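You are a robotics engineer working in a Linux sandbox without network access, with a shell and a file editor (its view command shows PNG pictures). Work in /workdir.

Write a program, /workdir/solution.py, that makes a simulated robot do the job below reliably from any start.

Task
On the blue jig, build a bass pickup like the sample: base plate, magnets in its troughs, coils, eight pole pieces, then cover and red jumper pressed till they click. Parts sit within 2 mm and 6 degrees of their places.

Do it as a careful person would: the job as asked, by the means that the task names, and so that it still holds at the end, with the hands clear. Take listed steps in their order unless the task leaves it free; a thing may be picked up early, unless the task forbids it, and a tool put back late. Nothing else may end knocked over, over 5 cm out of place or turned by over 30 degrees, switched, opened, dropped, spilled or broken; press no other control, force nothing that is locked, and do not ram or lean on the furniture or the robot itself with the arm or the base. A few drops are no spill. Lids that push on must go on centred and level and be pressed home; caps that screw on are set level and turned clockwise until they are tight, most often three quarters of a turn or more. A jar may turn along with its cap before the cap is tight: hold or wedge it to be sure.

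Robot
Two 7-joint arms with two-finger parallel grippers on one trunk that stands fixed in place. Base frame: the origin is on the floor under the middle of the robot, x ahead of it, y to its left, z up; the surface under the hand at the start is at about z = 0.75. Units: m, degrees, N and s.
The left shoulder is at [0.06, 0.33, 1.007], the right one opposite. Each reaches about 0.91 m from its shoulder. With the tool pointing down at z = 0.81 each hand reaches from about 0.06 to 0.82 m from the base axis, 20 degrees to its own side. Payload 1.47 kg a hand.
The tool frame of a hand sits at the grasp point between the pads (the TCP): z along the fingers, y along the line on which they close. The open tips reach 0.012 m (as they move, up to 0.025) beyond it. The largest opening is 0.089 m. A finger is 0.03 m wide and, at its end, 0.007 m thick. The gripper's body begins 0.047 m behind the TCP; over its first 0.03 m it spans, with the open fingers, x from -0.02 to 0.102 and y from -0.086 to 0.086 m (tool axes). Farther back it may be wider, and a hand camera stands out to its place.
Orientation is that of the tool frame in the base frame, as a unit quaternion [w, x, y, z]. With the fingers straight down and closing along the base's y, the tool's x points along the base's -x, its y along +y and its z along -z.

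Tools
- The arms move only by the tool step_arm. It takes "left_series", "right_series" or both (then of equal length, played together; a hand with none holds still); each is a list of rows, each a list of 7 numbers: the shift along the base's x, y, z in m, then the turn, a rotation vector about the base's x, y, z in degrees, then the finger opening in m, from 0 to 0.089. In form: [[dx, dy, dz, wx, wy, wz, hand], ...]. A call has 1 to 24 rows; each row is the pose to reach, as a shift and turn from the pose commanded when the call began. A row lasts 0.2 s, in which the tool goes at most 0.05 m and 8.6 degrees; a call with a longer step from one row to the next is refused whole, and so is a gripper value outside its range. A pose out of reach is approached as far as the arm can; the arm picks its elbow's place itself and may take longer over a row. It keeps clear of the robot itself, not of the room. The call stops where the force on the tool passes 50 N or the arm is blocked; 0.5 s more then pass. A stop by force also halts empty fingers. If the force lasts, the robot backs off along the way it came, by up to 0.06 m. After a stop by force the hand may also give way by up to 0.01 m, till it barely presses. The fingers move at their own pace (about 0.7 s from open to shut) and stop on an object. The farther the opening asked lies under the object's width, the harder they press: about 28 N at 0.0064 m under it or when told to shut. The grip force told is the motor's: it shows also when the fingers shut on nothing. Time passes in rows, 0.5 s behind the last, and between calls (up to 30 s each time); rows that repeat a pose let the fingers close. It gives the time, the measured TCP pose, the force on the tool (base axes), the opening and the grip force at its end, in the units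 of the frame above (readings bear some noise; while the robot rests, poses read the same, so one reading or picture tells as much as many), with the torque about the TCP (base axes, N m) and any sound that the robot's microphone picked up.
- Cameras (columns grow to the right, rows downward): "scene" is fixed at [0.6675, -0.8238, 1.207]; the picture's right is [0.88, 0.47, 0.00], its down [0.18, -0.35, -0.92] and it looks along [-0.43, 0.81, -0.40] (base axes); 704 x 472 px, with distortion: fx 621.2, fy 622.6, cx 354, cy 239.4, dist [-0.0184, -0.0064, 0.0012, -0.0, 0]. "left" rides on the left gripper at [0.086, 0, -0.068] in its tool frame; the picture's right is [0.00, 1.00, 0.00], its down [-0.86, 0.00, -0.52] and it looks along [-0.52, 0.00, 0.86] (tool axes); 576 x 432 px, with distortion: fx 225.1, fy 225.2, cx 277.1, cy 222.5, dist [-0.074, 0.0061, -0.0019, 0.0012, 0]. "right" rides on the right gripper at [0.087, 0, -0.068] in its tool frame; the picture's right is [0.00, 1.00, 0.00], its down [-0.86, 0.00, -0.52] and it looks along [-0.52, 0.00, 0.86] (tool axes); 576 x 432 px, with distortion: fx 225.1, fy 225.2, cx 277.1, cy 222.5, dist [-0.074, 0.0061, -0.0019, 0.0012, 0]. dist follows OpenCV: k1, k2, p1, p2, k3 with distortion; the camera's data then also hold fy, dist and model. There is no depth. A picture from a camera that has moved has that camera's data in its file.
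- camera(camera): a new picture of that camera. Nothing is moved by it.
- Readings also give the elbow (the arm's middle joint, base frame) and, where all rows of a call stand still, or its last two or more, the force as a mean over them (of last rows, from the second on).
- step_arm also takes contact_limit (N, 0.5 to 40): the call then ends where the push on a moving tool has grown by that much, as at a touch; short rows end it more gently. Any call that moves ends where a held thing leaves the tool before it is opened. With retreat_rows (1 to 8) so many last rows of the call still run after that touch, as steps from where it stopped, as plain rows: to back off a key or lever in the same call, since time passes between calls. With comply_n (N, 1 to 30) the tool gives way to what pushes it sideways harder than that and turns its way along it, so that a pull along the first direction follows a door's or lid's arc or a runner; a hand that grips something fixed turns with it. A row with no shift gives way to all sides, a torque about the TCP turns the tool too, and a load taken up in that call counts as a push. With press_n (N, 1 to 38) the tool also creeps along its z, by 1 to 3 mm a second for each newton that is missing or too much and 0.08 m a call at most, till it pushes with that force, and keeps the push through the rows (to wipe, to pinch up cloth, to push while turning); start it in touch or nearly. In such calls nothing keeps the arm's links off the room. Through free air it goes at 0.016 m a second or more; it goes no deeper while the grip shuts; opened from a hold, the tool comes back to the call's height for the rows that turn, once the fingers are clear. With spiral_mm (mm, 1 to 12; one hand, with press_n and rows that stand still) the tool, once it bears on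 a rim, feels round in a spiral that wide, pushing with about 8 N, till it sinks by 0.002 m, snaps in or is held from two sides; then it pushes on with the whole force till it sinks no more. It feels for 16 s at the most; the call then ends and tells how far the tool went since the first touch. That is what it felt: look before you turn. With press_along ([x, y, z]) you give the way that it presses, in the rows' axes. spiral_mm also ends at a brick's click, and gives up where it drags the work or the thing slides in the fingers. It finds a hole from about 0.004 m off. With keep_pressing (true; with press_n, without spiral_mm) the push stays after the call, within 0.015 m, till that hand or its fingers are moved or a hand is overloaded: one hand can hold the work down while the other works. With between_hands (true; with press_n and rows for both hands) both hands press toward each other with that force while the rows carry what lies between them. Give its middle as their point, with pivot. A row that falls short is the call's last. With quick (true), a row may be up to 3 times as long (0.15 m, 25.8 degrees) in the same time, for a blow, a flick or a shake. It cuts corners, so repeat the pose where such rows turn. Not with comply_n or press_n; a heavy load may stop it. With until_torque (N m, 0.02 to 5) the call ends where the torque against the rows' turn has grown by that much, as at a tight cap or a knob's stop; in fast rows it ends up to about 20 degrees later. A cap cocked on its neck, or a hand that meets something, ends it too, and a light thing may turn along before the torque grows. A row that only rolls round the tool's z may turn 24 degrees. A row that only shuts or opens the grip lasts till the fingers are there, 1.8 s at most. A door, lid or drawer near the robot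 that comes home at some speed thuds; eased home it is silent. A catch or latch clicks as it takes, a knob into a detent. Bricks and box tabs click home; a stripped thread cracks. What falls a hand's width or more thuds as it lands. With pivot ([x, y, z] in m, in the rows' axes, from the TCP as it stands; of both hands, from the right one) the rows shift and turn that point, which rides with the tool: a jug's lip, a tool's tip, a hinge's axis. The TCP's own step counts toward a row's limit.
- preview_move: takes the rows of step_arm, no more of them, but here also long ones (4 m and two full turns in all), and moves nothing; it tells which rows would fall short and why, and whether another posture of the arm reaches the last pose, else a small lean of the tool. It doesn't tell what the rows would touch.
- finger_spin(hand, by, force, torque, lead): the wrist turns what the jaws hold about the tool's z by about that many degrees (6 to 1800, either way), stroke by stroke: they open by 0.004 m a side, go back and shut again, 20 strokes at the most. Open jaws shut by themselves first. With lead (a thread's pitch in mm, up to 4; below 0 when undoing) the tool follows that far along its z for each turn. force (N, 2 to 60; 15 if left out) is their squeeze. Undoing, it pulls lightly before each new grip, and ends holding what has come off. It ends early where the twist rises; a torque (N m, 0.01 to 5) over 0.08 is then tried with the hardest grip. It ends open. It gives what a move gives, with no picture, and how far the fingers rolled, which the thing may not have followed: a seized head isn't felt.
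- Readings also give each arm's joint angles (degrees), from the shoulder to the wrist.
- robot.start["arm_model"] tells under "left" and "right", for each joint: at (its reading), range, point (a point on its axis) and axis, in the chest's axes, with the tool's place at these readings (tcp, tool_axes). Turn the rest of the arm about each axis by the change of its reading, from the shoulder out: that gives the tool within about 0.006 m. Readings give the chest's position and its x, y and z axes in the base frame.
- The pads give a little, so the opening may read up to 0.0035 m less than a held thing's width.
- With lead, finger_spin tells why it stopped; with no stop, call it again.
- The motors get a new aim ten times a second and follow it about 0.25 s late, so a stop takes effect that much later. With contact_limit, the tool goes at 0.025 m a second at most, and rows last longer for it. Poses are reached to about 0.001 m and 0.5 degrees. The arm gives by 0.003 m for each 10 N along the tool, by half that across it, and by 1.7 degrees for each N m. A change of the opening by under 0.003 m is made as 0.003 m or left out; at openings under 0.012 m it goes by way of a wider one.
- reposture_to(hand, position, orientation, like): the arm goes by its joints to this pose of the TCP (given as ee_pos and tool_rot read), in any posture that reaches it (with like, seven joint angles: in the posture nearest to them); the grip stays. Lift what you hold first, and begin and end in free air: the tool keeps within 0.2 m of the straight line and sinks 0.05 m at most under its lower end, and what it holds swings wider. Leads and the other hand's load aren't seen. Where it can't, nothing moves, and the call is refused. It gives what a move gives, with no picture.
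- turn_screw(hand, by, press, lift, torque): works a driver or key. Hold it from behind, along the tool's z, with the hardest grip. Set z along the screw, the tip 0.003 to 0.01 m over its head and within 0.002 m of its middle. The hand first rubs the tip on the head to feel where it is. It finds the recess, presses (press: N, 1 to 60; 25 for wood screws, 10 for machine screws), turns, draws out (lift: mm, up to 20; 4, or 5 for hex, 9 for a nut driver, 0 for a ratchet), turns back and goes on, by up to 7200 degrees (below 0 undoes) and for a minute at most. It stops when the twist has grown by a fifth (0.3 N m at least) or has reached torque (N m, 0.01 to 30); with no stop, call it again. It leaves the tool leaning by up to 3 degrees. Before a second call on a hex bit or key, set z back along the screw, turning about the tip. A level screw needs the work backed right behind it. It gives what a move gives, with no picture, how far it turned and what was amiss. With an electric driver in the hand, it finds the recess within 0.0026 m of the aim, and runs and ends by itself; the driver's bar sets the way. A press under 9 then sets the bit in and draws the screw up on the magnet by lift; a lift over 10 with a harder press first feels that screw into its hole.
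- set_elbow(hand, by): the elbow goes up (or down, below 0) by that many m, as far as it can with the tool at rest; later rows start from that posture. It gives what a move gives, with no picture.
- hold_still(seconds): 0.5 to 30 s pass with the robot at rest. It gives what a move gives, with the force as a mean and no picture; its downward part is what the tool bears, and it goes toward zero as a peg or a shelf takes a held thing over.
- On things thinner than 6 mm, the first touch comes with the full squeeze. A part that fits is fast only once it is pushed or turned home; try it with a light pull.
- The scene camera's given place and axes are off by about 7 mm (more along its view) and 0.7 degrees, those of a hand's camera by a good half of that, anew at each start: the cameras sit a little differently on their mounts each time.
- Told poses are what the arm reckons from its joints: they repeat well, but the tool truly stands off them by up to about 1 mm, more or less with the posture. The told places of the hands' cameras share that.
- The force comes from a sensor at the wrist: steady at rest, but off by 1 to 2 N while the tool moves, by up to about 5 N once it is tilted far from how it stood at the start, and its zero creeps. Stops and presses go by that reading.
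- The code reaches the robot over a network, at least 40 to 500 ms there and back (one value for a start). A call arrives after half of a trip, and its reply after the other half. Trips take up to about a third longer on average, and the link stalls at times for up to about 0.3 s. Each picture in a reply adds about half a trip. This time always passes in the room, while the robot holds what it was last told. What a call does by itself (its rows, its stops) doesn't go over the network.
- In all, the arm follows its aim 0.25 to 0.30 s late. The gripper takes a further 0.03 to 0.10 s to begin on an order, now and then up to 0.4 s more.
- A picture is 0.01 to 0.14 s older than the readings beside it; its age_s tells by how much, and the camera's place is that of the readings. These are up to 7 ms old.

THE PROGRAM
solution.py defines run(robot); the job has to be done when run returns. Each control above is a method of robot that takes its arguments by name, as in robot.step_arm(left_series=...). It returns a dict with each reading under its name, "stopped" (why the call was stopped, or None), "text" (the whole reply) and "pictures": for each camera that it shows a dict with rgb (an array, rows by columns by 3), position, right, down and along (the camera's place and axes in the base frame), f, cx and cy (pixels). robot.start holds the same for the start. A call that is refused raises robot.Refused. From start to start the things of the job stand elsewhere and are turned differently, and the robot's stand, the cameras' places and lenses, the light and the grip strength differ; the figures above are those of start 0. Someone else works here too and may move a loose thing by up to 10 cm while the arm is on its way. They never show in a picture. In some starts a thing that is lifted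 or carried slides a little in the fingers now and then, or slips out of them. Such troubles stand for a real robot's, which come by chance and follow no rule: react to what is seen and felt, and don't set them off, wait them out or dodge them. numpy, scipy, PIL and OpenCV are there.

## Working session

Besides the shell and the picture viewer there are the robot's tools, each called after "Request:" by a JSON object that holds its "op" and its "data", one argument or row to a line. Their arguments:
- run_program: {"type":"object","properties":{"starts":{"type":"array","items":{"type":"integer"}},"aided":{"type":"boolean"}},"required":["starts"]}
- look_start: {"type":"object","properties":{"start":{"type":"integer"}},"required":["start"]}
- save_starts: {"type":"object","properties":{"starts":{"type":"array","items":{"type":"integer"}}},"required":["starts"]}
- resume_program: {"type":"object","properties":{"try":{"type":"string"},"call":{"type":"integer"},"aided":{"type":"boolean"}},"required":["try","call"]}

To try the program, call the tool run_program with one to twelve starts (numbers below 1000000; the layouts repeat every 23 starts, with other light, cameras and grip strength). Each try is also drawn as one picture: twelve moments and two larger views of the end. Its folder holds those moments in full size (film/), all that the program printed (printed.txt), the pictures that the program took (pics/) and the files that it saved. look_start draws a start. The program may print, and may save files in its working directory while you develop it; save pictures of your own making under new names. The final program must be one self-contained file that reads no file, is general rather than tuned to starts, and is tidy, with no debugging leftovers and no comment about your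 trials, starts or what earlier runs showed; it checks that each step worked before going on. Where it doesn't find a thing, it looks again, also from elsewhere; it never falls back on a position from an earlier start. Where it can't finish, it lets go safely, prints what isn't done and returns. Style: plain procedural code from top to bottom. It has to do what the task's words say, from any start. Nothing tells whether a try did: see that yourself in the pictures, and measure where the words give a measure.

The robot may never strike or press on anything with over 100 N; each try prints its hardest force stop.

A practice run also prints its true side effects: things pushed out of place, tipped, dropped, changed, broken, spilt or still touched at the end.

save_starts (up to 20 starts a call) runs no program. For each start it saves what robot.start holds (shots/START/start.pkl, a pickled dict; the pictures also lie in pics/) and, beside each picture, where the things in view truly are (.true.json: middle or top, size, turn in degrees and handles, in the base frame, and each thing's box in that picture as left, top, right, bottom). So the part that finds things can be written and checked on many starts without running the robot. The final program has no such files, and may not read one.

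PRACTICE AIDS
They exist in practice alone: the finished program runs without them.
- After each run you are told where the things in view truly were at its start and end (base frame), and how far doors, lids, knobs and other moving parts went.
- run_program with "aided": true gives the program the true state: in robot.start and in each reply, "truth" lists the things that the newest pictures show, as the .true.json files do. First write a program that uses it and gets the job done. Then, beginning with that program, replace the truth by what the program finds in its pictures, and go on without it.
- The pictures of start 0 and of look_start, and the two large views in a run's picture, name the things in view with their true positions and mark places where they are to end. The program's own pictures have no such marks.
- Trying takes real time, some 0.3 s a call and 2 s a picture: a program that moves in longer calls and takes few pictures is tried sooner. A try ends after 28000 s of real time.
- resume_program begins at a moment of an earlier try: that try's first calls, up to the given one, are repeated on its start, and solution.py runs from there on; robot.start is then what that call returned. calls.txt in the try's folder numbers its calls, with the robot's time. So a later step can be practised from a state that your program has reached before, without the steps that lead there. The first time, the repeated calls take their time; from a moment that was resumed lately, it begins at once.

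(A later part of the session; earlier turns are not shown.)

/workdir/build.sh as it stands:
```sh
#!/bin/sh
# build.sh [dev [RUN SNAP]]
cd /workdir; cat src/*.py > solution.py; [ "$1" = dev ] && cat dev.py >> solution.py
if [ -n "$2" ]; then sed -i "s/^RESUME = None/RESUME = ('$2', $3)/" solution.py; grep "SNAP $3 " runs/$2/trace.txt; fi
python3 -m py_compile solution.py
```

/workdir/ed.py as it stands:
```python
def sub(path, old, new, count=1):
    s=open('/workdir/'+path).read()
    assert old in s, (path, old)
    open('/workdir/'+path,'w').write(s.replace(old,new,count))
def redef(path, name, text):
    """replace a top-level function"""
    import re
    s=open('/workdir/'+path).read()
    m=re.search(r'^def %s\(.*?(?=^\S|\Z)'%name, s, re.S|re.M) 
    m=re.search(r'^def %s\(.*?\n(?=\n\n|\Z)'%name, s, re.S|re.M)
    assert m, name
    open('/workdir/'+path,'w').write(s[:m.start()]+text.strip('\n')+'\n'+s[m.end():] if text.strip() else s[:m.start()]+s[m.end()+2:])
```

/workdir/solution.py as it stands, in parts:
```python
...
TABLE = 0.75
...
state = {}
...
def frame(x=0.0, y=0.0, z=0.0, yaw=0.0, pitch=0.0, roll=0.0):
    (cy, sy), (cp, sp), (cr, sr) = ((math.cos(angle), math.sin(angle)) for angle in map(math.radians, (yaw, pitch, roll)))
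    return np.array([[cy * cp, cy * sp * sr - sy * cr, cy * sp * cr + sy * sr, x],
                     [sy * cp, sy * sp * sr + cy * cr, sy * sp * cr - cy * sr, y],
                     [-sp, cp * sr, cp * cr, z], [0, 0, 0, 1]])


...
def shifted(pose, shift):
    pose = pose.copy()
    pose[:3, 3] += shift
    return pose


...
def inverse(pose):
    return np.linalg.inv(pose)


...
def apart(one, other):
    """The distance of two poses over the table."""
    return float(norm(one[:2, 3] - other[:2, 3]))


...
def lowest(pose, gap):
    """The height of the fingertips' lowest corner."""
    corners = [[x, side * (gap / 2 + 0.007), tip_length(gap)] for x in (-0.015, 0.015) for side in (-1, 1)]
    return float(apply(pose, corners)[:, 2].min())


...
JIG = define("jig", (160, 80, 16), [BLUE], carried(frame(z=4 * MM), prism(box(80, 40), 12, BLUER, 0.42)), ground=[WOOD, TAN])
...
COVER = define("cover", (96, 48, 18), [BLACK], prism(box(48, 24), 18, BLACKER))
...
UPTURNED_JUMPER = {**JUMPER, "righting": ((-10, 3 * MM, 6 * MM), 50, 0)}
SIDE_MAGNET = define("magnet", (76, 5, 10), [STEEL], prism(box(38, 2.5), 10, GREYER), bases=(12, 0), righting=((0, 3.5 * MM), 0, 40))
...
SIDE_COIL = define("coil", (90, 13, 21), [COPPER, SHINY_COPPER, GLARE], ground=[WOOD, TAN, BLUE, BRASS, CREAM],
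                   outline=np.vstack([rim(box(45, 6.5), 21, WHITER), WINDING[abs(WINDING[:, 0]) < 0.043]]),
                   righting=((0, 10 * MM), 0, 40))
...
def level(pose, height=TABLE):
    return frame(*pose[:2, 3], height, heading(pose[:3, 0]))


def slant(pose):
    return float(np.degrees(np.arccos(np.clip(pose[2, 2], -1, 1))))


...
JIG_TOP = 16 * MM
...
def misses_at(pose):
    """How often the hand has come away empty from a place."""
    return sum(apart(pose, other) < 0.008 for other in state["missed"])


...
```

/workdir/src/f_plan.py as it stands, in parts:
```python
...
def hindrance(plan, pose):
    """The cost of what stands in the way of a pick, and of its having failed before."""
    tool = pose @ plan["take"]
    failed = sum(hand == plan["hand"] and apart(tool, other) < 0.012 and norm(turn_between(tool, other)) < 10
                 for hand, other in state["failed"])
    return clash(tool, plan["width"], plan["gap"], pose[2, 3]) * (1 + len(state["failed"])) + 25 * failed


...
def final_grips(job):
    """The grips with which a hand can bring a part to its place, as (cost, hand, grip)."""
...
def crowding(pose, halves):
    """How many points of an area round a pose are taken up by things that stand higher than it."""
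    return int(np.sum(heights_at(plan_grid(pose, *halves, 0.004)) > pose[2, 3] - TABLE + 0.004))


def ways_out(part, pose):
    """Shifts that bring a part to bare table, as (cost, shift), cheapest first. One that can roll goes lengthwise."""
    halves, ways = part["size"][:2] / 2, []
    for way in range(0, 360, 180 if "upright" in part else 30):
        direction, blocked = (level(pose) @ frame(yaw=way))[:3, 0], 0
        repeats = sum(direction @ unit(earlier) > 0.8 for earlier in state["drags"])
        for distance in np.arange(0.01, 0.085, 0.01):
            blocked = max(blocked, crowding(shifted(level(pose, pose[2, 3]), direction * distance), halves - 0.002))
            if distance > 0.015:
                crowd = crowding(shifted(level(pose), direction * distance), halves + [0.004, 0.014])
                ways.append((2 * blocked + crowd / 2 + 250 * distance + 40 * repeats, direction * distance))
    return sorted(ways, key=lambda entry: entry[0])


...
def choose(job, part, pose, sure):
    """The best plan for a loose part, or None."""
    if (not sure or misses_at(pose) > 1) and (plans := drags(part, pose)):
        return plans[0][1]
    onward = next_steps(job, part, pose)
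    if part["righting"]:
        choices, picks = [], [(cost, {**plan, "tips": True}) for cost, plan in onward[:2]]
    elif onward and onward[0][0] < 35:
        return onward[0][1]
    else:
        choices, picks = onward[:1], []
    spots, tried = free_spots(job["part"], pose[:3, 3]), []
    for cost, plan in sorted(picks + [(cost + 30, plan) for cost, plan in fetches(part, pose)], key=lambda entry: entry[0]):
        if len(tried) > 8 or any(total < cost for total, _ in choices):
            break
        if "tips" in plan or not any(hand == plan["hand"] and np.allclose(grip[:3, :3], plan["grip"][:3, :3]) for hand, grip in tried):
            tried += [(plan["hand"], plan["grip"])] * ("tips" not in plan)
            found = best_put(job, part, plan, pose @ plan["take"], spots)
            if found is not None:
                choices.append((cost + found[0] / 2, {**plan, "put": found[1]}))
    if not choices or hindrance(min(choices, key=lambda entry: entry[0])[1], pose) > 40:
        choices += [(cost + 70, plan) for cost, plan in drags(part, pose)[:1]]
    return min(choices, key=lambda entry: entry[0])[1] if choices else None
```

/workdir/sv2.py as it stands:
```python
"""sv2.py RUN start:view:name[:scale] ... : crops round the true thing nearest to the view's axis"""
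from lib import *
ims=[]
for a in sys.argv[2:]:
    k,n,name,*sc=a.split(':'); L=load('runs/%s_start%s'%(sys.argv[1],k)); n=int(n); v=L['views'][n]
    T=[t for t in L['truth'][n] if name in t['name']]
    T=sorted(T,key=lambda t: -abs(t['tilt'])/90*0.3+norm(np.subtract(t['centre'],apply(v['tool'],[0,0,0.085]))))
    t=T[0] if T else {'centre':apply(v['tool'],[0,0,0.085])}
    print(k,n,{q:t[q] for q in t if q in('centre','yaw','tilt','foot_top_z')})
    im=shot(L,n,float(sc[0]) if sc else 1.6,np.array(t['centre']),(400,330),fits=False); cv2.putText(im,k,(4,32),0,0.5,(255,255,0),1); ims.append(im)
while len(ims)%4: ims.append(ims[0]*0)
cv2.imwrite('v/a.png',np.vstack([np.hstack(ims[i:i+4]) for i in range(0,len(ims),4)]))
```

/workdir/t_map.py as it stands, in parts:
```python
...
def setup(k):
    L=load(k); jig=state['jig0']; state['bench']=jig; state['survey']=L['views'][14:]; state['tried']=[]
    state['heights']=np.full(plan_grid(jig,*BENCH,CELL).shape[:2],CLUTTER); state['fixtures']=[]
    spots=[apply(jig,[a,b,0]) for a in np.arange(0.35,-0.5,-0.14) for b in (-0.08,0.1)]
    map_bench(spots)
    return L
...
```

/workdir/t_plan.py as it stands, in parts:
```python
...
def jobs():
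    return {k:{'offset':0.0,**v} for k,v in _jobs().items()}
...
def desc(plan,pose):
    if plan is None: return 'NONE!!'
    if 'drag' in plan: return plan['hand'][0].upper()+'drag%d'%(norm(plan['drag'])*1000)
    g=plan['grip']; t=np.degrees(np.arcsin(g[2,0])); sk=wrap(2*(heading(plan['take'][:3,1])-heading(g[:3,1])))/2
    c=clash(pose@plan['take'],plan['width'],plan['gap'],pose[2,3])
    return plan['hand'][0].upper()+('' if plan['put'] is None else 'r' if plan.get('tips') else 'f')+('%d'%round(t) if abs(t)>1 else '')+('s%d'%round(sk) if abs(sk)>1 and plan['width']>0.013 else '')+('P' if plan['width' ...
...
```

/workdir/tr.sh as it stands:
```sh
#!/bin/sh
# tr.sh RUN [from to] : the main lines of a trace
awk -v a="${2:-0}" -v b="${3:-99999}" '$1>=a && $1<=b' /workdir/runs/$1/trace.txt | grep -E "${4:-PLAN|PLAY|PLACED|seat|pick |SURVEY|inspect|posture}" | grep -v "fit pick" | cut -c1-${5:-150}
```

```bash
cd /workdir && python3 sv2.py 020 3:28:plate:1.0 3:29:plate:1.0 3:30:plate:1.0 3:31:plate:1.0; cp v/a.png v/b.png; python3 sv2.py 022 26:28:plate:1.0 26:29:plate:1.0 26:31:plate:1.0 26:33:plate:1.0;  python3 -c "
import cv2,numpy as np
cv2.imwrite('v/a.png',np.vstack([cv2.imread('v/b.png'),cv2.imread('v/a.png')]))"; ./tr.sh 022_start26 0 400 | head -30
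```

```text
3 28 {'centre': [0.844, 0.2, 0.766], 'yaw': 170.0, 'tilt': 10, 'foot_top_z': [0.75, 0.781]}
3 29 {'centre': [0.844, 0.2, 0.766], 'yaw': 170.0, 'tilt': 10, 'foot_top_z': [0.75, 0.781]}
3 30 {'centre': [0.844, 0.2, 0.766], 'yaw': 170.0, 'tilt': 10, 'foot_top_z': [0.75, 0.781]}
3 31 {'centre': [0.777, 0.232, 0.756], 'yaw': -150.0, 'tilt': 0, 'foot_top_z': [0.75, 0.762]}
26 28 {'centre': [0.844, 0.2, 0.766], 'yaw': 170.0, 'tilt': 10, 'foot_top_z': [0.75, 0.781]}
26 29 {'centre': [0.844, 0.2, 0.766], 'yaw': 170.0, 'tilt': 10, 'foot_top_z': [0.75, 0.781]}
26 31 {'centre': [0.847, 0.201, 0.765], 'yaw': 169.0, 'tilt': 10, 'foot_top_z': [0.75, 0.781]}
26 33 {'centre': [0.848, 0.2, 0.765], 'yaw': 169.0, 'tilt': 10, 'foot_top_z': [0.75, 0.781]}
 130 v27 SURVEY {}
 138 v29 inspect base plate [848. 199. 754.] [845.4 198.1 759.6|-6.3 13.2 169.4]
 138 v29 PLAN left shove tilt 20 [43. -7.  0.] clash 0.0
 157 v31 inspect base plate [889. 191. 760.] [848.5 199.0 760.0|-6.5 13.5 168.0]
 157 v31 PLAN left shove tilt 34 [43. -8.  0.] clash 0.0
 175 v33 inspect base plate [892. 191. 760.] [849.5 198.8 759.8|-6.4 13.2 168.1]
 175 v33 PLAN left shove tilt 48 [43. -8.  0.] clash 0.0
 193 v35 inspect base plate [893. 190. 760.] [853.3 199.9 759.3|2.3 30.0 167.0]
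 193 v35 PLAN left shove tilt 20 [43. -8.  0.] clash 0.0
 211 v37 inspect base plate [897. 192. 759.] [863.4 207.4 757.3|-0.4 24.1 176.9]
 211 v37 PLAN left shove tilt 20 [34. -1.  0.] clash 0.0
 230 v39 inspect base plate [897. 207. 757.] [865.4 209.3 750.5|0.0 -0.0 -179.7]
 230 v39 PLAN left shove tilt 34 [34.  0.  0.] clash 0.0
 248 v41 inspect base plate [899. 210. 750.] [875.4 209.1 750.2|0.0 -0.0 -179.6]
 248 v41 PLAN left shove tilt 48 [24.  0.  0.] clash 0.0
 265 v43 inspect base plate [899. 209. 750.] [880.2 208.9 750.5|0.0 -0.0 -179.4]
 265 v43 PLAN left shove tilt 20 [24.  0.  0.] clash 0.0
 282 v45 inspect base plate [904. 209. 750.] [885.6 208.8 750.2|0.0 -0.0 -179.4]
 282 v45 PLAN left shove tilt 34 [24.  0.  0.] clash 0.0
 300 v47 inspect base plate [910. 209. 750.] [890.0 209.0 750.3|-0.0 -0.0 -179.1]
 300 v47 PLAN left shove tilt 48 [24.  0.  0.] clash 0.0
 317 v49 inspect base plate [914. 209. 750.] [893.8 209.3 750.3|-0.0 -0.0 -179.1]
 317 v49 PLAN left shove tilt 34 [24.  0.  0.] clash 0.0
 336 v51 inspect base plate [918. 210. 750.] [898.1 209.2 750.3|0.0 -0.0 -179.5]
 336 v51 PLAN left shove tilt 34 [24.  0.  0.] clash 0.0
 353 v53 inspect base plate [922. 209. 750.] [902.2 209.4 750.4|-0.0 -0.0 -179.6]
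 353 v53 PLAN left shove tilt 48 [24.  0.  0.] clash 0.0
 370 v55 inspect base plate [926. 210. 750.] [906.6 209.1 750.3|-0.0 -0.0 -179.5]
 370 v55 PLAN left shove tilt 34 [24.  0.  0.] clash 0.0
```

View /workdir/v/a.png

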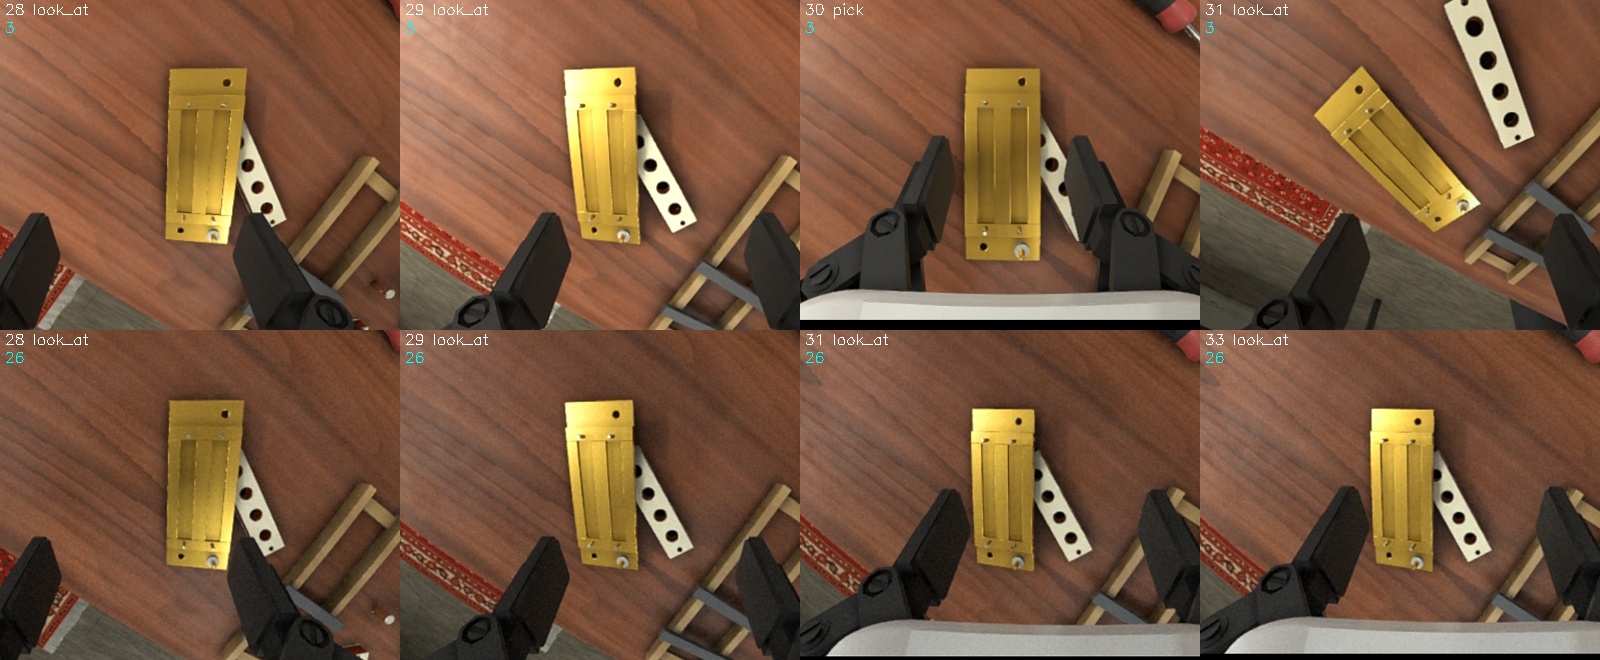

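```bash
cd /workdir && python3 - <<'EOF'
from ed import *
sub('src/f_plan.py','''    if not choices or hindrance(min(choices, key=lambda entry: entry[0])[1], pose) > 40:''','''    if not choices or (misses_at(pose) and hindrance(min(choices, key=lambda entry: entry[0])[1], pose) > 40):''')
sub('src/f_plan.py','''                crowd = crowding(shifted(level(pose), direction * distance), halves + [0.004, 0.014])
                ways.append((2 * blocked + crowd / 2 + 250 * distance + 40 * repeats, direction * distance))
''','''                end = shifted(level(pose), direction * distance)
                cost = 2 * blocked + crowding(end, halves + [0.004, 0.014]) / 2 + 250 * distance + 150 * apart(end, state["bench"])
                ways.append((cost + 40 * repeats, direction * distance))
''')
EOF
cat > t_rec.py <<'EOF'
"""plans for wrong-side parts, offline"""
from t_plan import *
for k in map(int,sys.argv[1:]):
    L=setup(k); state['busy']='left'; state['fixtures']=[(JIG,state['bench'],JIG_TOP)]; state['failed']=[]; state['missed']=[]; state['drags']=[]
    J=jobs(); out=[]
    for part,name in ((SIDE_COIL,'wound coil'),(SIDE_MAGNET,'magnet bar'),(UPTURNED_JUMPER,'red jumper'),(COVER,'pickup cover')):
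        job=J[name]; job['grips']=final_grips(job)
        for pose in (state['bench']@frame(0.02,-0.062,0,yaw=10),state['bench']@frame(-0.11,0.03,0,yaw=80)):
            t0=time.time(); plan=choose(job,part,pose,part is not COVER); s=desc(plan,pose)
            if plan and plan.get('put') is not None:
                held=plan['put']@inverse(plan['grip']); s+=' slant%.0f z%.1f'%(slant(held),(lowest(plan['put'],plan['width'])-TABLE)*1000)
            out.append(s+' %.0fs'%(time.time()-t0))
    print(k,' | '.join(out))
EOF
python3 t_rec.py 0 6 14 21; ./build.sh dev; grep -n "^DROPS" solution.py
```

```text
0 Lrc14 slant40 z3.1 0s | Lr slant40 z3.1 0s | Lr slant40 z0.0 0s | Lr slant40 z0.0 0s | Lr-10 slant60 z0.0 1s | Lr-10 slant60 z0.0 1s | Ldrag30 0s | Ldrag20 0s
6 Lrc14 slant40 z3.1 0s | Lr slant40 z3.1 0s | Lr slant40 z0.0 0s | Lr slant40 z0.0 0s | Lr-10 slant60 z0.0 0s | Lr-10 slant60 z0.0 1s | Ldrag30 0s | Ldrag69 0s
14 Lrc25 slant40 z3.1 0s | Lf34c4 slant0 z1.0 0s | Lrc11 slant40 z0.0 0s | Lf20 slant0 z0.9 0s | Lr-10 slant60 z0.0 1s | Lf27 slant0 z3.9 0s | Ldrag30 0s | Ldrag69 0s
21 Rrc14 slant40 z3.1 0s | Lf20 slant0 z1.0 0s | Rr slant40 z0.0 0s | Lf20 slant0 z0.9 0s | Rr-10 slant60 z0.0 1s | Lf20 slant0 z3.9 0s | Rdrag30 0s | Ldrag69 0s
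1641:DROPS = 0.6
```

Request:
{"op": "run_program", "data": {
  "starts": [23,28,34,37,44,45,35,36,26,49,29,39],
  "aided": true
}}

```text
start 23: the program ran to its end; ended at 1973 s after 1185 calls; force stops 0; side effects: none; picture: runs/023_start23/film.png
truly, at the start (base frame, m): base plate middle [0.387, 0.413, 0.756], turned 81.0 degrees; magnet bar middle [0.432, 0.135, 0.764], turned -92.0 degrees; wound coil middle [0.527, 0.298, 0.756], turned -78.0 degrees; magnet bar middle [0.384, 0.134, 0.764], turned -87.0 degrees; wound coil middle [0.425, 0.241, 0.756], turned -176.0 degrees; pole piece middle [0.305, -0.096, 0.759], turned 104.0 degrees; pole piece middle [0.361, -0.374, 0.759], turned -117.0 degrees; pole piece middle [0.391, 0.06, 0.759], turned -154.0 degrees; pole piece middle [0.652, -0.154, 0.759], turned -129.0 degrees; pole piece middle [0.39, -0.129, 0.759], turned 106.0 degrees; pole piece middle [0.539, -0.091, 0.759], turned 91.0 degrees; pole piece middle [0.356, 0.063, 0.759], turned -21.0 degrees; pole piece middle [0.543, -0.037, 0.759], turned 125.0 degrees; pickup cover middle [0.46, -0.204, 0.759], turned -112.0 degrees; red jumper middle [0.312, 0.076, 0.756], turned 75.0 degrees; cross screwdriver middle [0.595, 0.22, 0.765], turned -97.0 degrees
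truly, at the end (base frame, m): base plate middle [0.465, -0.045, 0.772], turned -90.0 degrees; wound coil middle [0.476, -0.045, 0.779], turned 90.0 degrees; magnet bar middle [0.454, -0.044, 0.77], turned -90.0 degrees; wound coil middle [0.42, -0.029, 0.772], turned 39.0 degrees; pole piece middle [0.476, -0.054, 0.782], turned -99.0 degrees; pole piece middle [0.476, -0.016, 0.782], turned 101.0 degrees; pole piece middle [0.442, -0.011, 0.78], turned 145.0 degrees; pole piece middle [0.427, -0.023, 0.776], turned 45.0 degrees; pole piece middle [0.395, -0.037, 0.755], turned 98.0 degrees; pole piece middle [0.401, -0.047, 0.76], turned -152.0 degrees; pole piece middle [0.476, -0.073, 0.782], turned -100.0 degrees; pole piece middle [0.476, -0.035, 0.782], turned 79.0 degrees; pickup cover middle [0.337, -0.012, 0.759], turned -90.0 degrees; red jumper middle [0.312, 0.076, 0.756], turned 75.0 degrees; mounted sample middle [0.48, -0.36, 0.767], turned -90.0 degrees; guitar pick middle [0.618, 0.505, 0.752], turned -110.0 degrees
Not done: cover, red jumper.
real 2131 cpu 114 views 281

start 28: the program ran to its end; ended at 1326 s after 799 calls; force stops 0; side effects: none; picture: runs/023_start28/film.png
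truly, at the start (base frame, m): base plate middle [0.814, 0.35, 0.767], turned -17.0 degrees; magnet bar middle [0.722, 0.217, 0.764], turned -140.0 degrees; wound coil middle [0.881, 0.238, 0.756], turned 86.0 degrees; magnet bar middle [0.69, 0.252, 0.764], turned -135.0 degrees; wound coil middle [0.84, 0.341, 0.756], turned -128.0 degrees; pole piece middle [0.393, 0.012, 0.755], turned -135.0 degrees; pole piece middle [0.563, 0.076, 0.759], turned 59.0 degrees; pole piece middle [0.489, 0.14, 0.759], turned 163.0 degrees; pole piece middle [0.37, -0.114, 0.759], turned 92.0 degrees; pole piece middle [0.635, 0.221, 0.759], turned 19.0 degrees; pole piece middle [0.602, 0.107, 0.759], turned -6.0 degrees; pole piece middle [0.323, -0.073, 0.759], turned 37.0 degrees; pole piece middle [0.479, 0.095, 0.759], turned 159.0 degrees; pickup cover middle [0.561, -0.069, 0.759], turned -125.0 degrees; red jumper middle [0.564, 0.141, 0.756], turned -27.0 degrees; pole rack middle [0.449, -0.012, 0.754], turned -138.0 degrees
truly, at the end (base frame, m): base plate middle [0.651, 0.063, 0.772], turned -135.0 degrees; pole piece middle [0.679, 0.075, 0.782], turned 11.0 degrees; pole piece middle [0.65, 0.077, 0.782], turned -79.0 degrees; pole piece middle [0.637, 0.064, 0.782], turned 79.0 degrees; pole piece middle [0.652, 0.048, 0.782], turned -146.0 degrees; pole piece middle [0.666, 0.062, 0.782], turned -124.0 degrees; pole piece middle [0.664, 0.091, 0.782], turned 166.0 degrees; pole piece middle [0.639, 0.034, 0.782], turned 155.0 degrees; pole piece middle [0.624, 0.05, 0.782], turned 27.0 degrees; pickup cover middle [0.651, 0.063, 0.78], turned 45.0 degrees; red jumper middle [0.62, 0.013, 0.779], turned 77.0 degrees; mounted sample middle [0.438, -0.17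, 0.767], turned -135.0 degrees
The pickup is built.
real 1368 cpu 76 views 211

start 34: the program ran to its end; ended at 1341 s after 749 calls; force stops 0; side effects: none; picture: runs/023_start34/film.png
truly, at the start (base frame, m): base plate middle [0.677, 0.39, 0.756], turned 8.0 degrees; magnet bar middle [0.572, 0.202, 0.764], turned -96.0 degrees; wound coil middle [0.58, 0.281, 0.756], turned 14.0 degrees; magnet bar middle [0.524, 0.204, 0.764], turned -91.0 degrees; wound coil middle [0.533, 0.401, 0.756], turned 1.0 degrees; pole piece middle [0.728, 0.157, 0.759], turned 22.0 degrees; pole piece middle [0.543, 0.106, 0.759], turned 175.0 degrees; pole piece middle [0.732, -0.128, 0.759], turned -105.0 degrees; pole piece middle [0.563, 0.054, 0.759], turned 16.0 degrees; pole piece middle [0.546, -0.013, 0.759], turned -67.0 degrees; pole piece middle [0.511, 0.007, 0.759], turned 41.0 degrees; pole piece middle [0.621, -0.061, 0.759], turned -42.0 degrees; pole piece middle [0.59, -0.277, 0.759], turned -21.0 degrees; pickup cover middle [0.68, -0.11, 0.759], turned -94.0 degrees; red jumper middle [0.764, 0.176, 0.756], turned 98.0 degrees; pole rack middle [0.56, -0.13, 0.754], turned -90.0 degrees
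truly, at the end (base frame, m): base plate middle [0.665, 0.056, 0.772], turned -90.0 degrees; pole piece middle [0.655, 0.066, 0.782], turned -70.0 degrees; pole piece middle [0.655, 0.047, 0.782], turned 79.0 degrees; pole piece middle [0.676, 0.046, 0.782], turned -34.0 degrees; pole piece middle [0.677, 0.028, 0.782], turned -79.0 degrees; pole piece middle [0.677, 0.084, 0.782], turned -163.0 degrees; pole piece middle [0.655, 0.085, 0.782], turned -56.0 degrees; pole piece middle [0.676, 0.065, 0.782], turned -127.0 degrees; pole piece middle [0.655, 0.028, 0.782], turned -101.0 degrees; pickup cover middle [0.665, 0.056, 0.78], turned -90.0 degrees; red jumper middle [0.679, -0.001, 0.779], turned 107.0 degrees
The pickup is built.
real 1360 cpu 63 views 188

start 37: the program ran to its end; ended at 2141 s after 1196 calls; force stops 0; side effects: none; picture: runs/023_start37/film.png
truly, at the start (base frame, m): base plate middle [0.798, 0.212, 0.764], turned 45.0 degrees; magnet bar middle [0.71, 0.201, 0.764], turned -131.0 degrees; wound coil middle [0.912, 0.316, 0.756], turned -113.0 degrees; magnet bar middle [0.672, 0.23, 0.764], turned -126.0 degrees; wound coil middle [0.746, 0.313, 0.756], turned -128.0 degrees; pole piece middle [0.371, 0.025, 0.759], turned -61.0 degrees; pole piece middle [0.514, 0.102, 0.759], turned 135.0 degrees; pole piece middle [0.317, -0.088, 0.759], turned -86.0 degrees; pole piece middle [0.379, -0.076, 0.759], turned -50.0 degrees; pole piece middle [0.496, -0.035, 0.759], turned 11.0 degrees; pole piece middle [0.687, -0.008, 0.759], turned -148.0 degrees; pole piece middle [0.534, 0.123, 0.759], turned -87.0 degrees; pole piece middle [0.565, 0.157, 0.759], turned 110.0 degrees; pickup cover middle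 [0.545, -0.053, 0.759], turned -136.0 degrees; red jumper middle [0.56, -0.127, 0.756], turned 23.0 degrees; pole rack middle [0.445, 0.007, 0.754], turned -135.0 degrees
truly, at the end (base frame, m): base plate middle [0.651, 0.064, 0.772], turned -135.0 degrees; wound coil middle [0.66, 0.056, 0.779], turned 45.0 degrees; wound coil middle [0.644, 0.072, 0.779], turned 45.0 degrees; pole piece middle [0.666, 0.063, 0.782], turned -169.0 degrees; pole piece middle [0.64, 0.036, 0.782], turned 1.0 degrees; pole piece middle [0.653, 0.049, 0.782], turned 34.0 degrees; pole piece middle [0.568, 0.007, 0.755], turned 11.0 degrees; pole piece middle [0.664, 0.091, 0.782], turned -78.0 degrees; pole piece middle [0.651, 0.078, 0.782], turned 4.0 degrees; pole piece middle [0.679, 0.076, 0.782], turned 11.0 degrees; pole piece middle [0.637, 0.065, 0.782], turned -10.0 degrees; pickup cover middle [0.543, -0.058, 0.759], turned -136.0 degrees; red jumper middle [0.56, -0.127, 0.756], turned 23.0 degrees; mounted sample middle [0.438, -0.17, 0.767], turned -135.0 degrees
Not done: pole pieces, cover, red jumper.
real 1883 cpu 121 views 317

start 44: the program ran to its end; ended at 2367 s after 1317 calls; force stops 0; side effects: none; picture: runs/023_start44/film.png
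truly, at the start (base frame, m): base plate middle [0.7, 0.365, 0.763], turned -127.0 degrees; magnet bar middle [0.656, 0.061, 0.764], turned -90.0 degrees; wound coil middle [0.776, 0.372, 0.756], turned -55.0 degrees; magnet bar middle [0.608, 0.059, 0.764], turned -85.0 degrees; wound coil middle [0.607, 0.237, 0.756], turned -24.0 degrees; pole piece middle [0.792, -0.009, 0.759], turned 41.0 degrees; pole piece middle [0.708, -0.203, 0.759], turned 103.0 degrees; pole piece middle [0.788, -0.059, 0.759], turned 100.0 degrees; pole piece middle [0.59, -0.07, 0.759], turned -75.0 degrees; pole piece middle [0.55, -0.254, 0.759], turned -56.0 degrees; pole piece middle [0.6, -0.418, 0.759], turned 45.0 degrees; pole piece middle [0.598, -0.37, 0.759], turned 122.0 degrees; pole piece middle [0.624, -0.045, 0.759], turned 108.0 degrees; pickup cover middle [0.741, -0.275, 0.759], turned -163.0 degrees; red jumper middle [0.567, -0.182, 0.756], turned 164.0 degrees; pole rack middle [0.61, -0.28, 0.754], turned -90.0 degrees
truly, at the end (base frame, m): base plate middle [0.715, -0.095, 0.772], turned -90.0 degrees; magnet bar middle [0.727, -0.094, 0.77], turned 90.0 degrees; wound coil middle [0.704, -0.095, 0.779], turned 90.0 degrees; magnet bar middle [0.704, -0.095, 0.77], turned -90.0 degrees; wound coil middle [0.727, -0.094, 0.779], turned 90.0 degrees; pole piece middle [0.635, -0.064, 0.759], turned 127.0 degrees; pole piece middle [0.715, -0.112, 0.791], turned 180.0 degrees; pole piece middle [0.723, -0.075, 0.791], turned -99.0 degrees; pole piece middle [0.59, -0.07, 0.759], turned -75.0 degrees; pole piece middle [0.55, -0.254, 0.759], turned -56.0 degrees; pole piece middle [0.6, -0.418, 0.759], turned 45.0 degrees; pole piece middle [0.598, -0.37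, 0.759], turned 122.0 degrees; pole piece middle [0.727, -0.066, 0.782], turned 57.0 degrees; pickup cover middle [0.741, -0.275, 0.759], turned -163.0 degrees; red jumper middle [0.567, -0.182, 0.756], turned 164.0 degrees; pole rack middle [0.61, -0.28, 0.754], turned -90.0 degrees
Not done: pole pieces, cover, red jumper.
real 2210 cpu 135 views 346

start 45: the program ran to its end; ended at 791 s after 455 calls; force stops 0; side effects: none; picture: runs/023_start45/film.png
truly, at the start (base frame, m): base plate middle [0.928, 0.269, 0.756], turned 67.0 degrees; magnet bar middle [0.716, 0.179, 0.764], turned -134.0 degrees; wound coil middle [0.88, 0.166, 0.756], turned -147.0 degrees; magnet bar middle [0.68, 0.21, 0.764], turned -129.0 degrees; wound coil middle [0.794, 0.221, 0.756], turned -40.0 degrees; pole piece middle [0.572, 0.046, 0.759], turned -11.0 degrees; pole piece middle [0.539, -0.017, 0.759], turned 56.0 degrees; pole piece middle [0.671, -0.088, 0.759], turned -125.0 degrees; pole piece middle [0.331, -0.216, 0.759], turned -160.0 degrees; pole piece middle [0.669, -0.18, 0.759], turned -18.0 degrees; pole piece middle [0.518, 0.025, 0.759], turned 13.0 degrees; pole piece middle [0.722, -0.044, 0.759], turned 48.0 degrees; pole piece middle [0.507, -0.029, 0.759], turned 88.0 degrees; pickup cover middle [0.546, -0.133, 0.759], turned -138.0 degrees; red jumper middle [0.602, 0.155, 0.756], turned 115.0 degrees; mounted sample middle [0.438, -0.24, 0.767], turned -135.0 degrees
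truly, at the end (base frame, m): base plate middle [0.651, -0.008, 0.772], turned -135.0 degrees; wound coil middle [0.659, -0.016, 0.779], turned 45.0 degrees; wound coil middle [0.641, 0.002, 0.782], turned -134.0 degrees; pole piece middle [0.572, 0.046, 0.759], turned -11.0 degrees; pole piece middle [0.539, -0.017, 0.759], turned 56.0 degrees; pole piece middle [0.671, -0.088, 0.759], turned -125.0 degrees; pole piece middle [0.331, -0.216, 0.759], turned -160.0 degrees; pole piece middle [0.669, -0.18, 0.759], turned -18.0 degrees; pole piece middle [0.518, 0.025, 0.759], turned 13.0 degrees; pole piece middle [0.722, -0.044, 0.759], turned 48.0 degrees; pole piece middle [0.507, -0.029, 0.759], turned 88.0 degrees; pickup cover middle [0.546, -0.133, 0.759], turned -138.0 degrees; red jumper middle [0.602, 0.155, 0.756], turned 115.0 degrees; mounted sample middle [0.438, -0.24, 0.767], turned -135.0 degrees; microfibre cloth middle [0.626, -0.345, 0.753], its own corners [[0.61, -0.171, 0.753], [0.456, -0.354, 0.754], [0.64, -0.511, 0.753], [0.793, -0.328, 0.753]], 100% lying open
Not done: coils, pole pieces, cover, red jumper.
real 708 cpu 48 views 140

start 35: the program ran to its end; ended at 1668 s after 811 calls; force stops 0; side effects: none; picture: runs/023_start35/film.png
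truly, at the start (base frame, m): base plate middle [0.617, 0.153, 0.756], turned 45.0 degrees; magnet bar middle [0.766, 0.189, 0.764], turned -138.0 degrees; wound coil middle [0.91, 0.398, 0.756], turned -142.0 degrees; magnet bar middle [0.732, 0.223, 0.764], turned -133.0 degrees; wound coil middle [0.876, 0.272, 0.756], turned -73.0 degrees; pole piece middle [0.549, 0.083, 0.759], turned 81.0 degrees; pole piece middle [0.61, -0.043, 0.759], turned 46.0 degrees; pole piece middle [0.433, 0.015, 0.759], turned 4.0 degrees; pole piece middle [0.349, -0.114, 0.759], turned 23.0 degrees; pole piece middle [0.632, 0.07, 0.759], turned 168.0 degrees; pole piece middle [0.369, -0.069, 0.759], turned -3.0 degrees; pole piece middle [0.522, -0.121, 0.759], turned -114.0 degrees; pole piece middle [0.565, 0.053, 0.759], turned 81.0 degrees; pickup cover middle [0.614, -0.112, 0.759], turned -129.0 degrees; red jumper middle [0.815, 0.013, 0.756], turned 68.0 degrees; mounted sample middle [0.474, -0.205, 0.767], turned -135.0 degrees
truly, at the end (base frame, m): base plate middle [0.687, 0.028, 0.772], turned -135.0 degrees; wound coil middle [0.695, 0.021, 0.779], turned -135.0 degrees; wound coil middle [0.68, 0.036, 0.779], turned -135.0 degrees; pole piece middle [0.673, 0.03, 0.782], turned -57.0 degrees; pole piece middle [0.702, 0.028, 0.782], turned -42.0 degrees; pole piece middle [0.686, 0.043, 0.782], turned -79.0 degrees; pole piece middle [0.7, 0.057, 0.782], turned -112.0 degrees; pole piece middle [0.715, 0.041, 0.782], turned -78.0 degrees; pole piece middle [0.689, 0.014, 0.782], turned -146.0 degrees; pole piece middle [0.61, -0.052, 0.755], turned -55.0 degrees; pole piece middle [0.676, 0.001, 0.782], turned -56.0 degrees; pickup cover middle [0.616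, -0.114, 0.759], turned -130.0 degrees; red jumper middle [0.815, 0.013, 0.756], turned 68.0 degrees; mounted sample middle [0.474, -0.205, 0.767], turned -135.0 degrees
Not done: pole pieces, cover, red jumper.
real 1430 cpu 77 views 222

start 36: the program ran to its end; ended at 1769 s after 894 calls; force stops 0; side effects: none; picture: runs/023_start36/film.png
truly, at the start (base frame, m): base plate middle [0.883, 0.236, 0.763], turned 157.0 degrees; magnet bar middle [0.762, 0.161, 0.764], turned -138.0 degrees; wound coil middle [0.695, 0.11, 0.756], turned -57.0 degrees; magnet bar middle [0.728, 0.195, 0.764], turned -133.0 degrees; wound coil middle [0.83, 0.285, 0.756], turned -179.0 degrees; pole piece middle [0.826, -0.029, 0.759], turned -83.0 degrees; pole piece middle [0.594, 0.08, 0.759], turned 51.0 degrees; pole piece middle [0.516, -0.172, 0.759], turned 52.0 degrees; pole piece middle [0.427, -0.173, 0.759], turned 131.0 degrees; pole piece middle [0.554, -0.028, 0.759], turned -79.0 degrees; pole piece middle [0.595, 0.016, 0.759], turned 61.0 degrees; pole piece middle [0.61, 0.124, 0.759], turned -19.0 degrees; pole piece middle [0.628, -0.01, 0.759], turned 110.0 degrees; pickup cover middle [0.599, -0.195, 0.759], turned -148.0 degrees; red jumper middle [0.638, 0.05, 0.756], turned 26.0 degrees; pole rack middle [0.481, -0.099, 0.754], turned -135.0 degrees
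truly, at the end (base frame, m): base plate middle [0.686, -0.041, 0.772], turned -135.0 degrees; wound coil middle [0.694, -0.049, 0.779], turned -135.0 degrees; wound coil middle [0.679, -0.033, 0.779], turned -135.0 degrees; pole piece middle [0.699, -0.013, 0.782], turned 4.0 degrees; pole piece middle [0.688, -0.056, 0.782], turned 168.0 degrees; pole piece middle [0.701, -0.042, 0.782], turned -169.0 degrees; pole piece middle [0.674, -0.069, 0.782], turned -147.0 degrees; pole piece middle [0.659, -0.053, 0.782], turned 131.0 degrees; pole piece middle [0.686, -0.027, 0.782], turned -178.0 degrees; pole piece middle [0.672, -0.04, 0.782], turned 79.0 degrees; pole piece middle [0.715, -0.029, 0.782], turned -146.0 degrees; pickup cover middle [0.686, -0.041, 0.78], turned -135.0 degrees; red jumper middle [0.655, -0.091, 0.779], turned 133.0 degrees; mounted sample middle [0.474, -0.276, 0.767], turned -135.0 degrees; microfibre cloth middle [0.662, -0.381, 0.753], its own corners [[0.645, -0.206, 0.753], [0.491, -0.389, 0.754], [0.675, -0.546, 0.753], [0.829, -0.364, 0.753]], 100% lying open
The pickup is built.
real 1595 cpu 89 views 213

start 26: the program ran to its end; ended at 1389 s after 767 calls; force stops 0; side effects: none; picture: runs/023_start26/film.png
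truly, at the start (base frame, m): base plate middle [0.844, 0.2, 0.766], turned 170.0 degrees; magnet bar middle [0.726, 0.115, 0.764], turned -135.0 degrees; wound coil middle [0.612, 0.064, 0.756], turned 177.0 degrees; magnet bar middle [0.69, 0.147, 0.764], turned -130.0 degrees; wound coil middle [0.829, 0.162, 0.756], turned -161.0 degrees; pole piece middle [0.696, 0.039, 0.759], turned 86.0 degrees; pole piece middle [0.631, -0.004, 0.759], turned 131.0 degrees; pole piece middle [0.448, -0.042, 0.759], turned 21.0 degrees; pole piece middle [0.33, -0.245, 0.759], turned 168.0 degrees; pole piece middle [0.588, -0.02, 0.759], turned 76.0 degrees; pole piece middle [0.577, -0.049, 0.759], turned -16.0 degrees; pole piece middle [0.526, -0.062, 0.759], turned -43.0 degrees; pole piece middle [0.691, -0.138, 0.759], turned 0.0 degrees; pickup cover middle [0.542, -0.209, 0.759], turned -110.0 degrees; red jumper middle [0.639, -0.22, 0.756], turned 151.0 degrees; pole rack middle [0.446, -0.134, 0.754], turned -135.0 degrees
truly, at the end (base frame, m): base plate middle [0.651, -0.078, 0.772], turned -135.0 degrees; wound coil middle [0.659, -0.086, 0.779], turned -135.0 degrees; wound coil middle [0.643, -0.071, 0.779], turned -135.0 degrees; pole piece middle [0.638, -0.106, 0.782], turned 123.0 degrees; pole piece middle [0.636, -0.078, 0.782], turned -124.0 degrees; pole piece middle [0.65, -0.064, 0.782], turned -11.0 degrees; pole piece middle [0.663, -0.051, 0.782], turned -57.0 degrees; pole piece middle [0.623, -0.091, 0.782], turned -111.0 degrees; pole piece middle [0.679, -0.066, 0.782], turned 124.0 degrees; pole piece middle [0.665, -0.08, 0.782], turned 97.0 degrees; pole piece middle [0.652, -0.093, 0.782], turned -57.0 degrees; pickup cover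 middle [0.651, -0.078, 0.78], turned -134.0 degrees; red jumper middle [0.62, -0.128, 0.779], turned 179.0 degrees; mounted sample middle [0.438, -0.311, 0.767], turned -135.0 degrees; microfibre cloth middle [0.626, -0.416, 0.753], its own corners [[0.61, -0.242, 0.753], [0.456, -0.424, 0.754], [0.64, -0.582, 0.753], [0.793, -0.399, 0.753]], 100% lying open
The pickup is built.
real 1347 cpu 67 views 191

start 49: the program ran to its end; ended at 525 s after 320 calls; force stops 0; side effects: none; picture: runs/023_start49/film.png
truly, at the start (base frame, m): base plate middle [0.844, 0.2, 0.766], turned 170.0 degrees; magnet bar middle [0.726, 0.115, 0.764], turned -135.0 degrees; wound coil middle [0.612, 0.064, 0.756], turned 177.0 degrees; magnet bar middle [0.69, 0.147, 0.764], turned -130.0 degrees; wound coil middle [0.829, 0.162, 0.756], turned -161.0 degrees; pole piece middle [0.696, 0.039, 0.759], turned 86.0 degrees; pole piece middle [0.631, -0.004, 0.759], turned 131.0 degrees; pole piece middle [0.448, -0.042, 0.759], turned 21.0 degrees; pole piece middle [0.33, -0.245, 0.759], turned 168.0 degrees; pole piece middle [0.588, -0.02, 0.759], turned 76.0 degrees; pole piece middle [0.577, -0.049, 0.759], turned -16.0 degrees; pole piece middle [0.526, -0.062, 0.759], turned -43.0 degrees; pole piece middle [0.691, -0.138, 0.759], turned 0.0 degrees; pickup cover middle [0.542, -0.209, 0.759], turned -110.0 degrees; red jumper middle [0.639, -0.22, 0.756], turned 151.0 degrees; pole rack middle [0.446, -0.134, 0.754], turned -135.0 degrees
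truly, at the end (base frame, m): base plate middle [0.866, 0.222, 0.756], turned 177.0 degrees; magnet bar middle [0.726, 0.115, 0.764], turned -135.0 degrees; wound coil middle [0.612, 0.064, 0.756], turned 177.0 degrees; magnet bar middle [0.69, 0.147, 0.764], turned -130.0 degrees; wound coil middle [0.829, 0.162, 0.756], turned -162.0 degrees; pole piece middle [0.696, 0.039, 0.759], turned 86.0 degrees; pole piece middle [0.631, -0.004, 0.759], turned 131.0 degrees; pole piece middle [0.448, -0.042, 0.759], turned 21.0 degrees; pole piece middle [0.33, -0.245, 0.759], turned 168.0 degrees; pole piece middle [0.588, -0.02, 0.759], turned 76.0 degrees; pole piece middle [0.577, -0.049, 0.759], turned -16.0 degrees; pole piece middle [0.526, -0.062, 0.759], turned -43.0 degrees; pole piece middle [0.691, -0.138, 0.759], turned 0.0 degrees; pickup cover middle [0.542, -0.209, 0.759], turned -110.0 degrees; red jumper middle [0.639, -0.22, 0.756], turned 151.0 degrees; mounted sample middle [0.438, -0.311, 0.767], turned -135.0 degrees
Not done: base plate, magnets, coils, pole pieces, cover, red jumper.
real 478 cpu 36 views 106

start 29: the program ran to its end; ended at 1650 s after 943 calls; force stops 0; side effects: none; picture: runs/023_start29/film.png
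truly, at the start (base frame, m): base plate middle [0.728, 0.427, 0.767], turned -120.0 degrees; magnet bar middle [0.649, 0.19, 0.764], turned -93.0 degrees; wound coil middle [0.71, 0.411, 0.756], turned -57.0 degrees; magnet bar middle [0.601, 0.19, 0.764], turned -88.0 degrees; wound coil middle [0.579, 0.305, 0.756], turned -65.0 degrees; pole piece middle [0.612, 0.042, 0.759], turned 158.0 degrees; pole piece middle [0.647, -0.342, 0.759], turned -130.0 degrees; pole piece middle [0.569, -0.081, 0.759], turned 29.0 degrees; pole piece middle [0.725, -0.216, 0.759], turned 87.0 degrees; pole piece middle [0.561, -0.302, 0.759], turned 81.0 degrees; pole piece middle [0.564, -0.008, 0.759], turned 70.0 degrees; pole piece middle [0.694, -0.108, 0.759], turned -26.0 degrees; pole piece middle [0.685, 0.13, 0.759], turned 7.0 degrees; pickup cover middle [0.751, -0.139, 0.759], turned -93.0 degrees; red jumper middle [0.74, 0.267, 0.756], turned -19.0 degrees; pole rack middle [0.61, -0.18, 0.754], turned -90.0 degrees
truly, at the end (base frame, m): base plate middle [0.715, 0.004, 0.772], turned -90.0 degrees; wound coil middle [0.705, 0.004, 0.779], turned 90.0 degrees; wound coil middle [0.726, 0.004, 0.779], turned -91.0 degrees; pole piece middle [0.704, -0.025, 0.782], turned 64.0 degrees; pole piece middle [0.727, 0.032, 0.782], turned 146.0 degrees; pole piece middle [0.705, 0.032, 0.782], turned -57.0 degrees; pole piece middle [0.726, 0.013, 0.782], turned 11.0 degrees; pole piece middle [0.726, -0.006, 0.782], turned -12.0 degrees; pole piece middle [0.704, -0.006, 0.782], turned -124.0 degrees; pole piece middle [0.704, 0.013, 0.782], turned 168.0 degrees; pole piece middle [0.726, -0.025, 0.782], turned 65.0 degrees; pickup cover middle [0.715, 0.004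, 0.78], turned 89.0 degrees; red jumper middle [0.728, -0.053, 0.779], turned -110.0 degrees
The pickup is built.
real 1539 cpu 76 views 233

start 39: the program ran to its end; ended at 1801 s after 891 calls; force stops 0; side effects: none; picture: runs/023_start39/film.png
truly, at the start (base frame, m): base plate middle [0.764, 0.271, 0.763], turned -29.0 degrees; magnet bar middle [0.733, 0.132, 0.764], turned -148.0 degrees; wound coil middle [0.865, 0.15, 0.756], turned 19.0 degrees; magnet bar middle [0.705, 0.171, 0.764], turned -143.0 degrees; wound coil middle [0.814, 0.235, 0.756], turned -130.0 degrees; pole piece middle [0.652, -0.093, 0.759], turned 130.0 degrees; pole piece middle [0.484, -0.139, 0.759], turned 79.0 degrees; pole piece middle [0.395, -0.037, 0.755], turned -131.0 degrees; pole piece middle [0.499, 0.044, 0.759], turned 59.0 degrees; pole piece middle [0.3, -0.123, 0.759], turned 128.0 degrees; pole piece middle [0.54, 0.056, 0.759], turned 163.0 degrees; pole piece middle [0.622, -0.132, 0.759], turned 69.0 degrees; pole piece middle [0.351, -0.174, 0.759], turned -18.0 degrees; pickup cover middle [0.525, -0.203, 0.759], turned -143.0 degrees; red jumper middle [0.581, 0.047, 0.756], turned -3.0 degrees; pole rack middle [0.421, -0.091, 0.754], turned -130.0 degrees
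truly, at the end (base frame, m): base plate middle [0.616, -0.042, 0.772], turned -135.0 degrees; pole piece middle [0.601, -0.041, 0.782], turned -145.0 degrees; pole piece middle [0.617, -0.056, 0.782], turned -57.0 degrees; pole piece middle [0.644, -0.029, 0.782], turned 11.0 degrees; pole piece middle [0.615, -0.027, 0.782], turned -80.0 degrees; pole piece middle [0.604, -0.07, 0.782], turned -109.0 degrees; pole piece middle [0.628, -0.014, 0.782], turned 34.0 degrees; pole piece middle [0.588, -0.054, 0.782], turned -169.0 degrees; pole piece middle [0.63, -0.043, 0.782], turned 124.0 degrees; pickup cover middle [0.616, -0.042, 0.78], turned -135.0 degrees; red jumper middle [0.585, -0.092, 0.779], turned -89.0 degrees; mounted sample middle [0.403, -0.276, 0.767], turned -135.0 degrees; microfibre cloth middle [0.591, -0.381, 0.753], its own corners [[0.575, -0.206, 0.753], [0.421, -0.389, 0.754], [0.604, -0.546, 0.753], [0.758, -0.364, 0.753]], 100% lying open
The pickup is built.
real 1601 cpu 79 views 230
```

```bash
cd /workdir; grep -c "OWN DROP" runs/023_*/trace.txt | tr '\n' ' ' | sed 's/runs\/023_start//g; s/\/trace.txt//g'; echo; ./tr.sh 023_start49 0 600 "PLAN|PLAY|PLACED|seat|pick |SURVEY|inspect|DROP|DRAG|lower" 170 | head -70
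```

```text
23:6 26:7 28:5 29:7 34:5 35:5 36:7 37:7 39:5 44:5 45:4 49:0 
 124 v27 SURVEY {}
 131 v29 inspect base plate [844. 200. 754.] PLATE [843.9 197.5 759.6|-6.6 13.2 169.4]
 131 v29 PLAN left drag tilt 34 [12. 69.  0.] clash 0.0
 146 v29 DRAGGED to [854. 269. 802.]
 150 v31 inspect base plate [856. 266. 760.] PLATE [848.6 218.6 750.1|-0.0 0.0 177.4]
 150 v31 PLAN left drag tilt 34 [-17.  11.   0.] clash 0.0
 163 v31 DRAGGED to [830. 229. 807.]
 168 v33 inspect base plate [832. 229. 750.] PLATE [841.1 224.4 750.0|-0.0 -0.0 177.2]
 168 v33 PLAN left drag tilt 20 [-18.  -9.   0.] clash 0.0
 182 v33 DRAGGED to [829. 216. 805.]
 186 v35 inspect base plate [823. 215. 750.] PLATE [830.4 218.1 750.2|-0.0 -0.0 177.4]
 186 v35 PLAN left drag tilt 34 [18.  9.  0.] clash 0.0
 199 v35 DRAGGED to [847. 227. 806.]
 204 v37 inspect base plate [848. 227. 750.] PLATE [844.9 223.5 750.1|-0.0 0.0 177.3]
 204 v37 PLAN left drag tilt 34 [ 17. -11.   0.] clash 0.0
 216 v37 DRAGGED to [861. 214. 806.]
 220 v39 inspect base plate [862. 213. 750.] PLATE [860.1 214.8 750.1|0.0 -0.0 177.3]
 220 v39 PLAN left drag tilt 34 [-17.  11.   0.] clash 0.0
 234 v39 DRAGGED to [842. 226. 806.]
 238 v41 inspect base plate [843. 226. 750.] PLATE [850.9 221.4 750.3|-0.0 -0.0 177.1]
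 238 v41 PLAN left drag tilt 34 [ 1. 20.  0.] clash 0.0
 250 v41 DRAGGED to [850. 240. 807.]
 255 v43 inspect base plate [852. 241. 750.] PLATE [853.8 233.4 750.3|-0.0 0.0 176.5]
 255 v43 PLAN left drag tilt 34 [ -1. -20.   0.] clash 0.0
 268 v43 DRAGGED to [852. 213. 807.]
 273 v45 inspect base plate [853. 213. 750.] None
 285 v51 inspect base plate [853. 213. 750.] None
 328 v69 SURVEY {'wide': False}
 335 v69   PLAY right  fell short at [ 308.6 -243.1  853.8] F [ 1.9  0.8 -1.2] right hand out of reach, approached as far as the arm can: row 16 (row 16: the arm would me
 348 v69   PLAY right  fell short at [ 301.7 -314.6  904.8] F [ 1.   0.4 -0.8] right hand out of reach, approached as far as the arm can: row 7 (row 7: joint 2, 4 at its 
 409 v93 SURVEY {'wide': True}
 417 v95 inspect base plate [854. 233. 750.] PLATE [854.5 219.2 750.1|-0.0 0.0 176.2]
 417 v95 PLAN left drag tilt 48 [18.  9.  0.] clash 0.0
 430 v95 DRAGGED to [864. 229. 804.]
 435 v97 inspect base plate [872. 228. 750.] PLATE [869.6 223.9 750.1|-0.0 0.0 176.1]
 435 v97 PLAN left drag tilt 34 [-18.  -9.   0.] clash 0.0
 448 v97 DRAGGED to [850. 216. 806.]
 452 v99 inspect base plate [852. 215. 750.] PLATE [860.0 218.0 750.1|-0.0 0.0 176.2]
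 452 v99 PLAN left drag tilt 34 [ 17. -11.   0.] clash 0.0
 465 v99 DRAGGED to [875. 207. 806.]
 470 v101 inspect base plate [877. 207. 750.] PLATE [873.8 209.6 750.1|-0.0 -0.0 176.4]
 470 v101 PLAN left drag tilt 34 [-25.  17.   0.] clash 0.0
 484 v101 DRAGGED to [847. 226. 806.]
 489 v103 inspect base plate [849. 226. 750.] PLATE [861.1 219.8 750.1|-0.0 0.0 176.0]
 489 v103 PLAN left drag tilt 48 [ 1. 20.  0.] clash 0.0
 500 v103 DRAGGED to [856. 244. 806.]
 505 v105 inspect base plate [863. 240. 750.] PLATE [864.1 233.0 750.2|-0.0 0.0 176.6]
 505 v105 PLAN left drag tilt 34 [ -1. -20.   0.] clash 0.0
 518 v105 DRAGGED to [862. 214. 806.]
```

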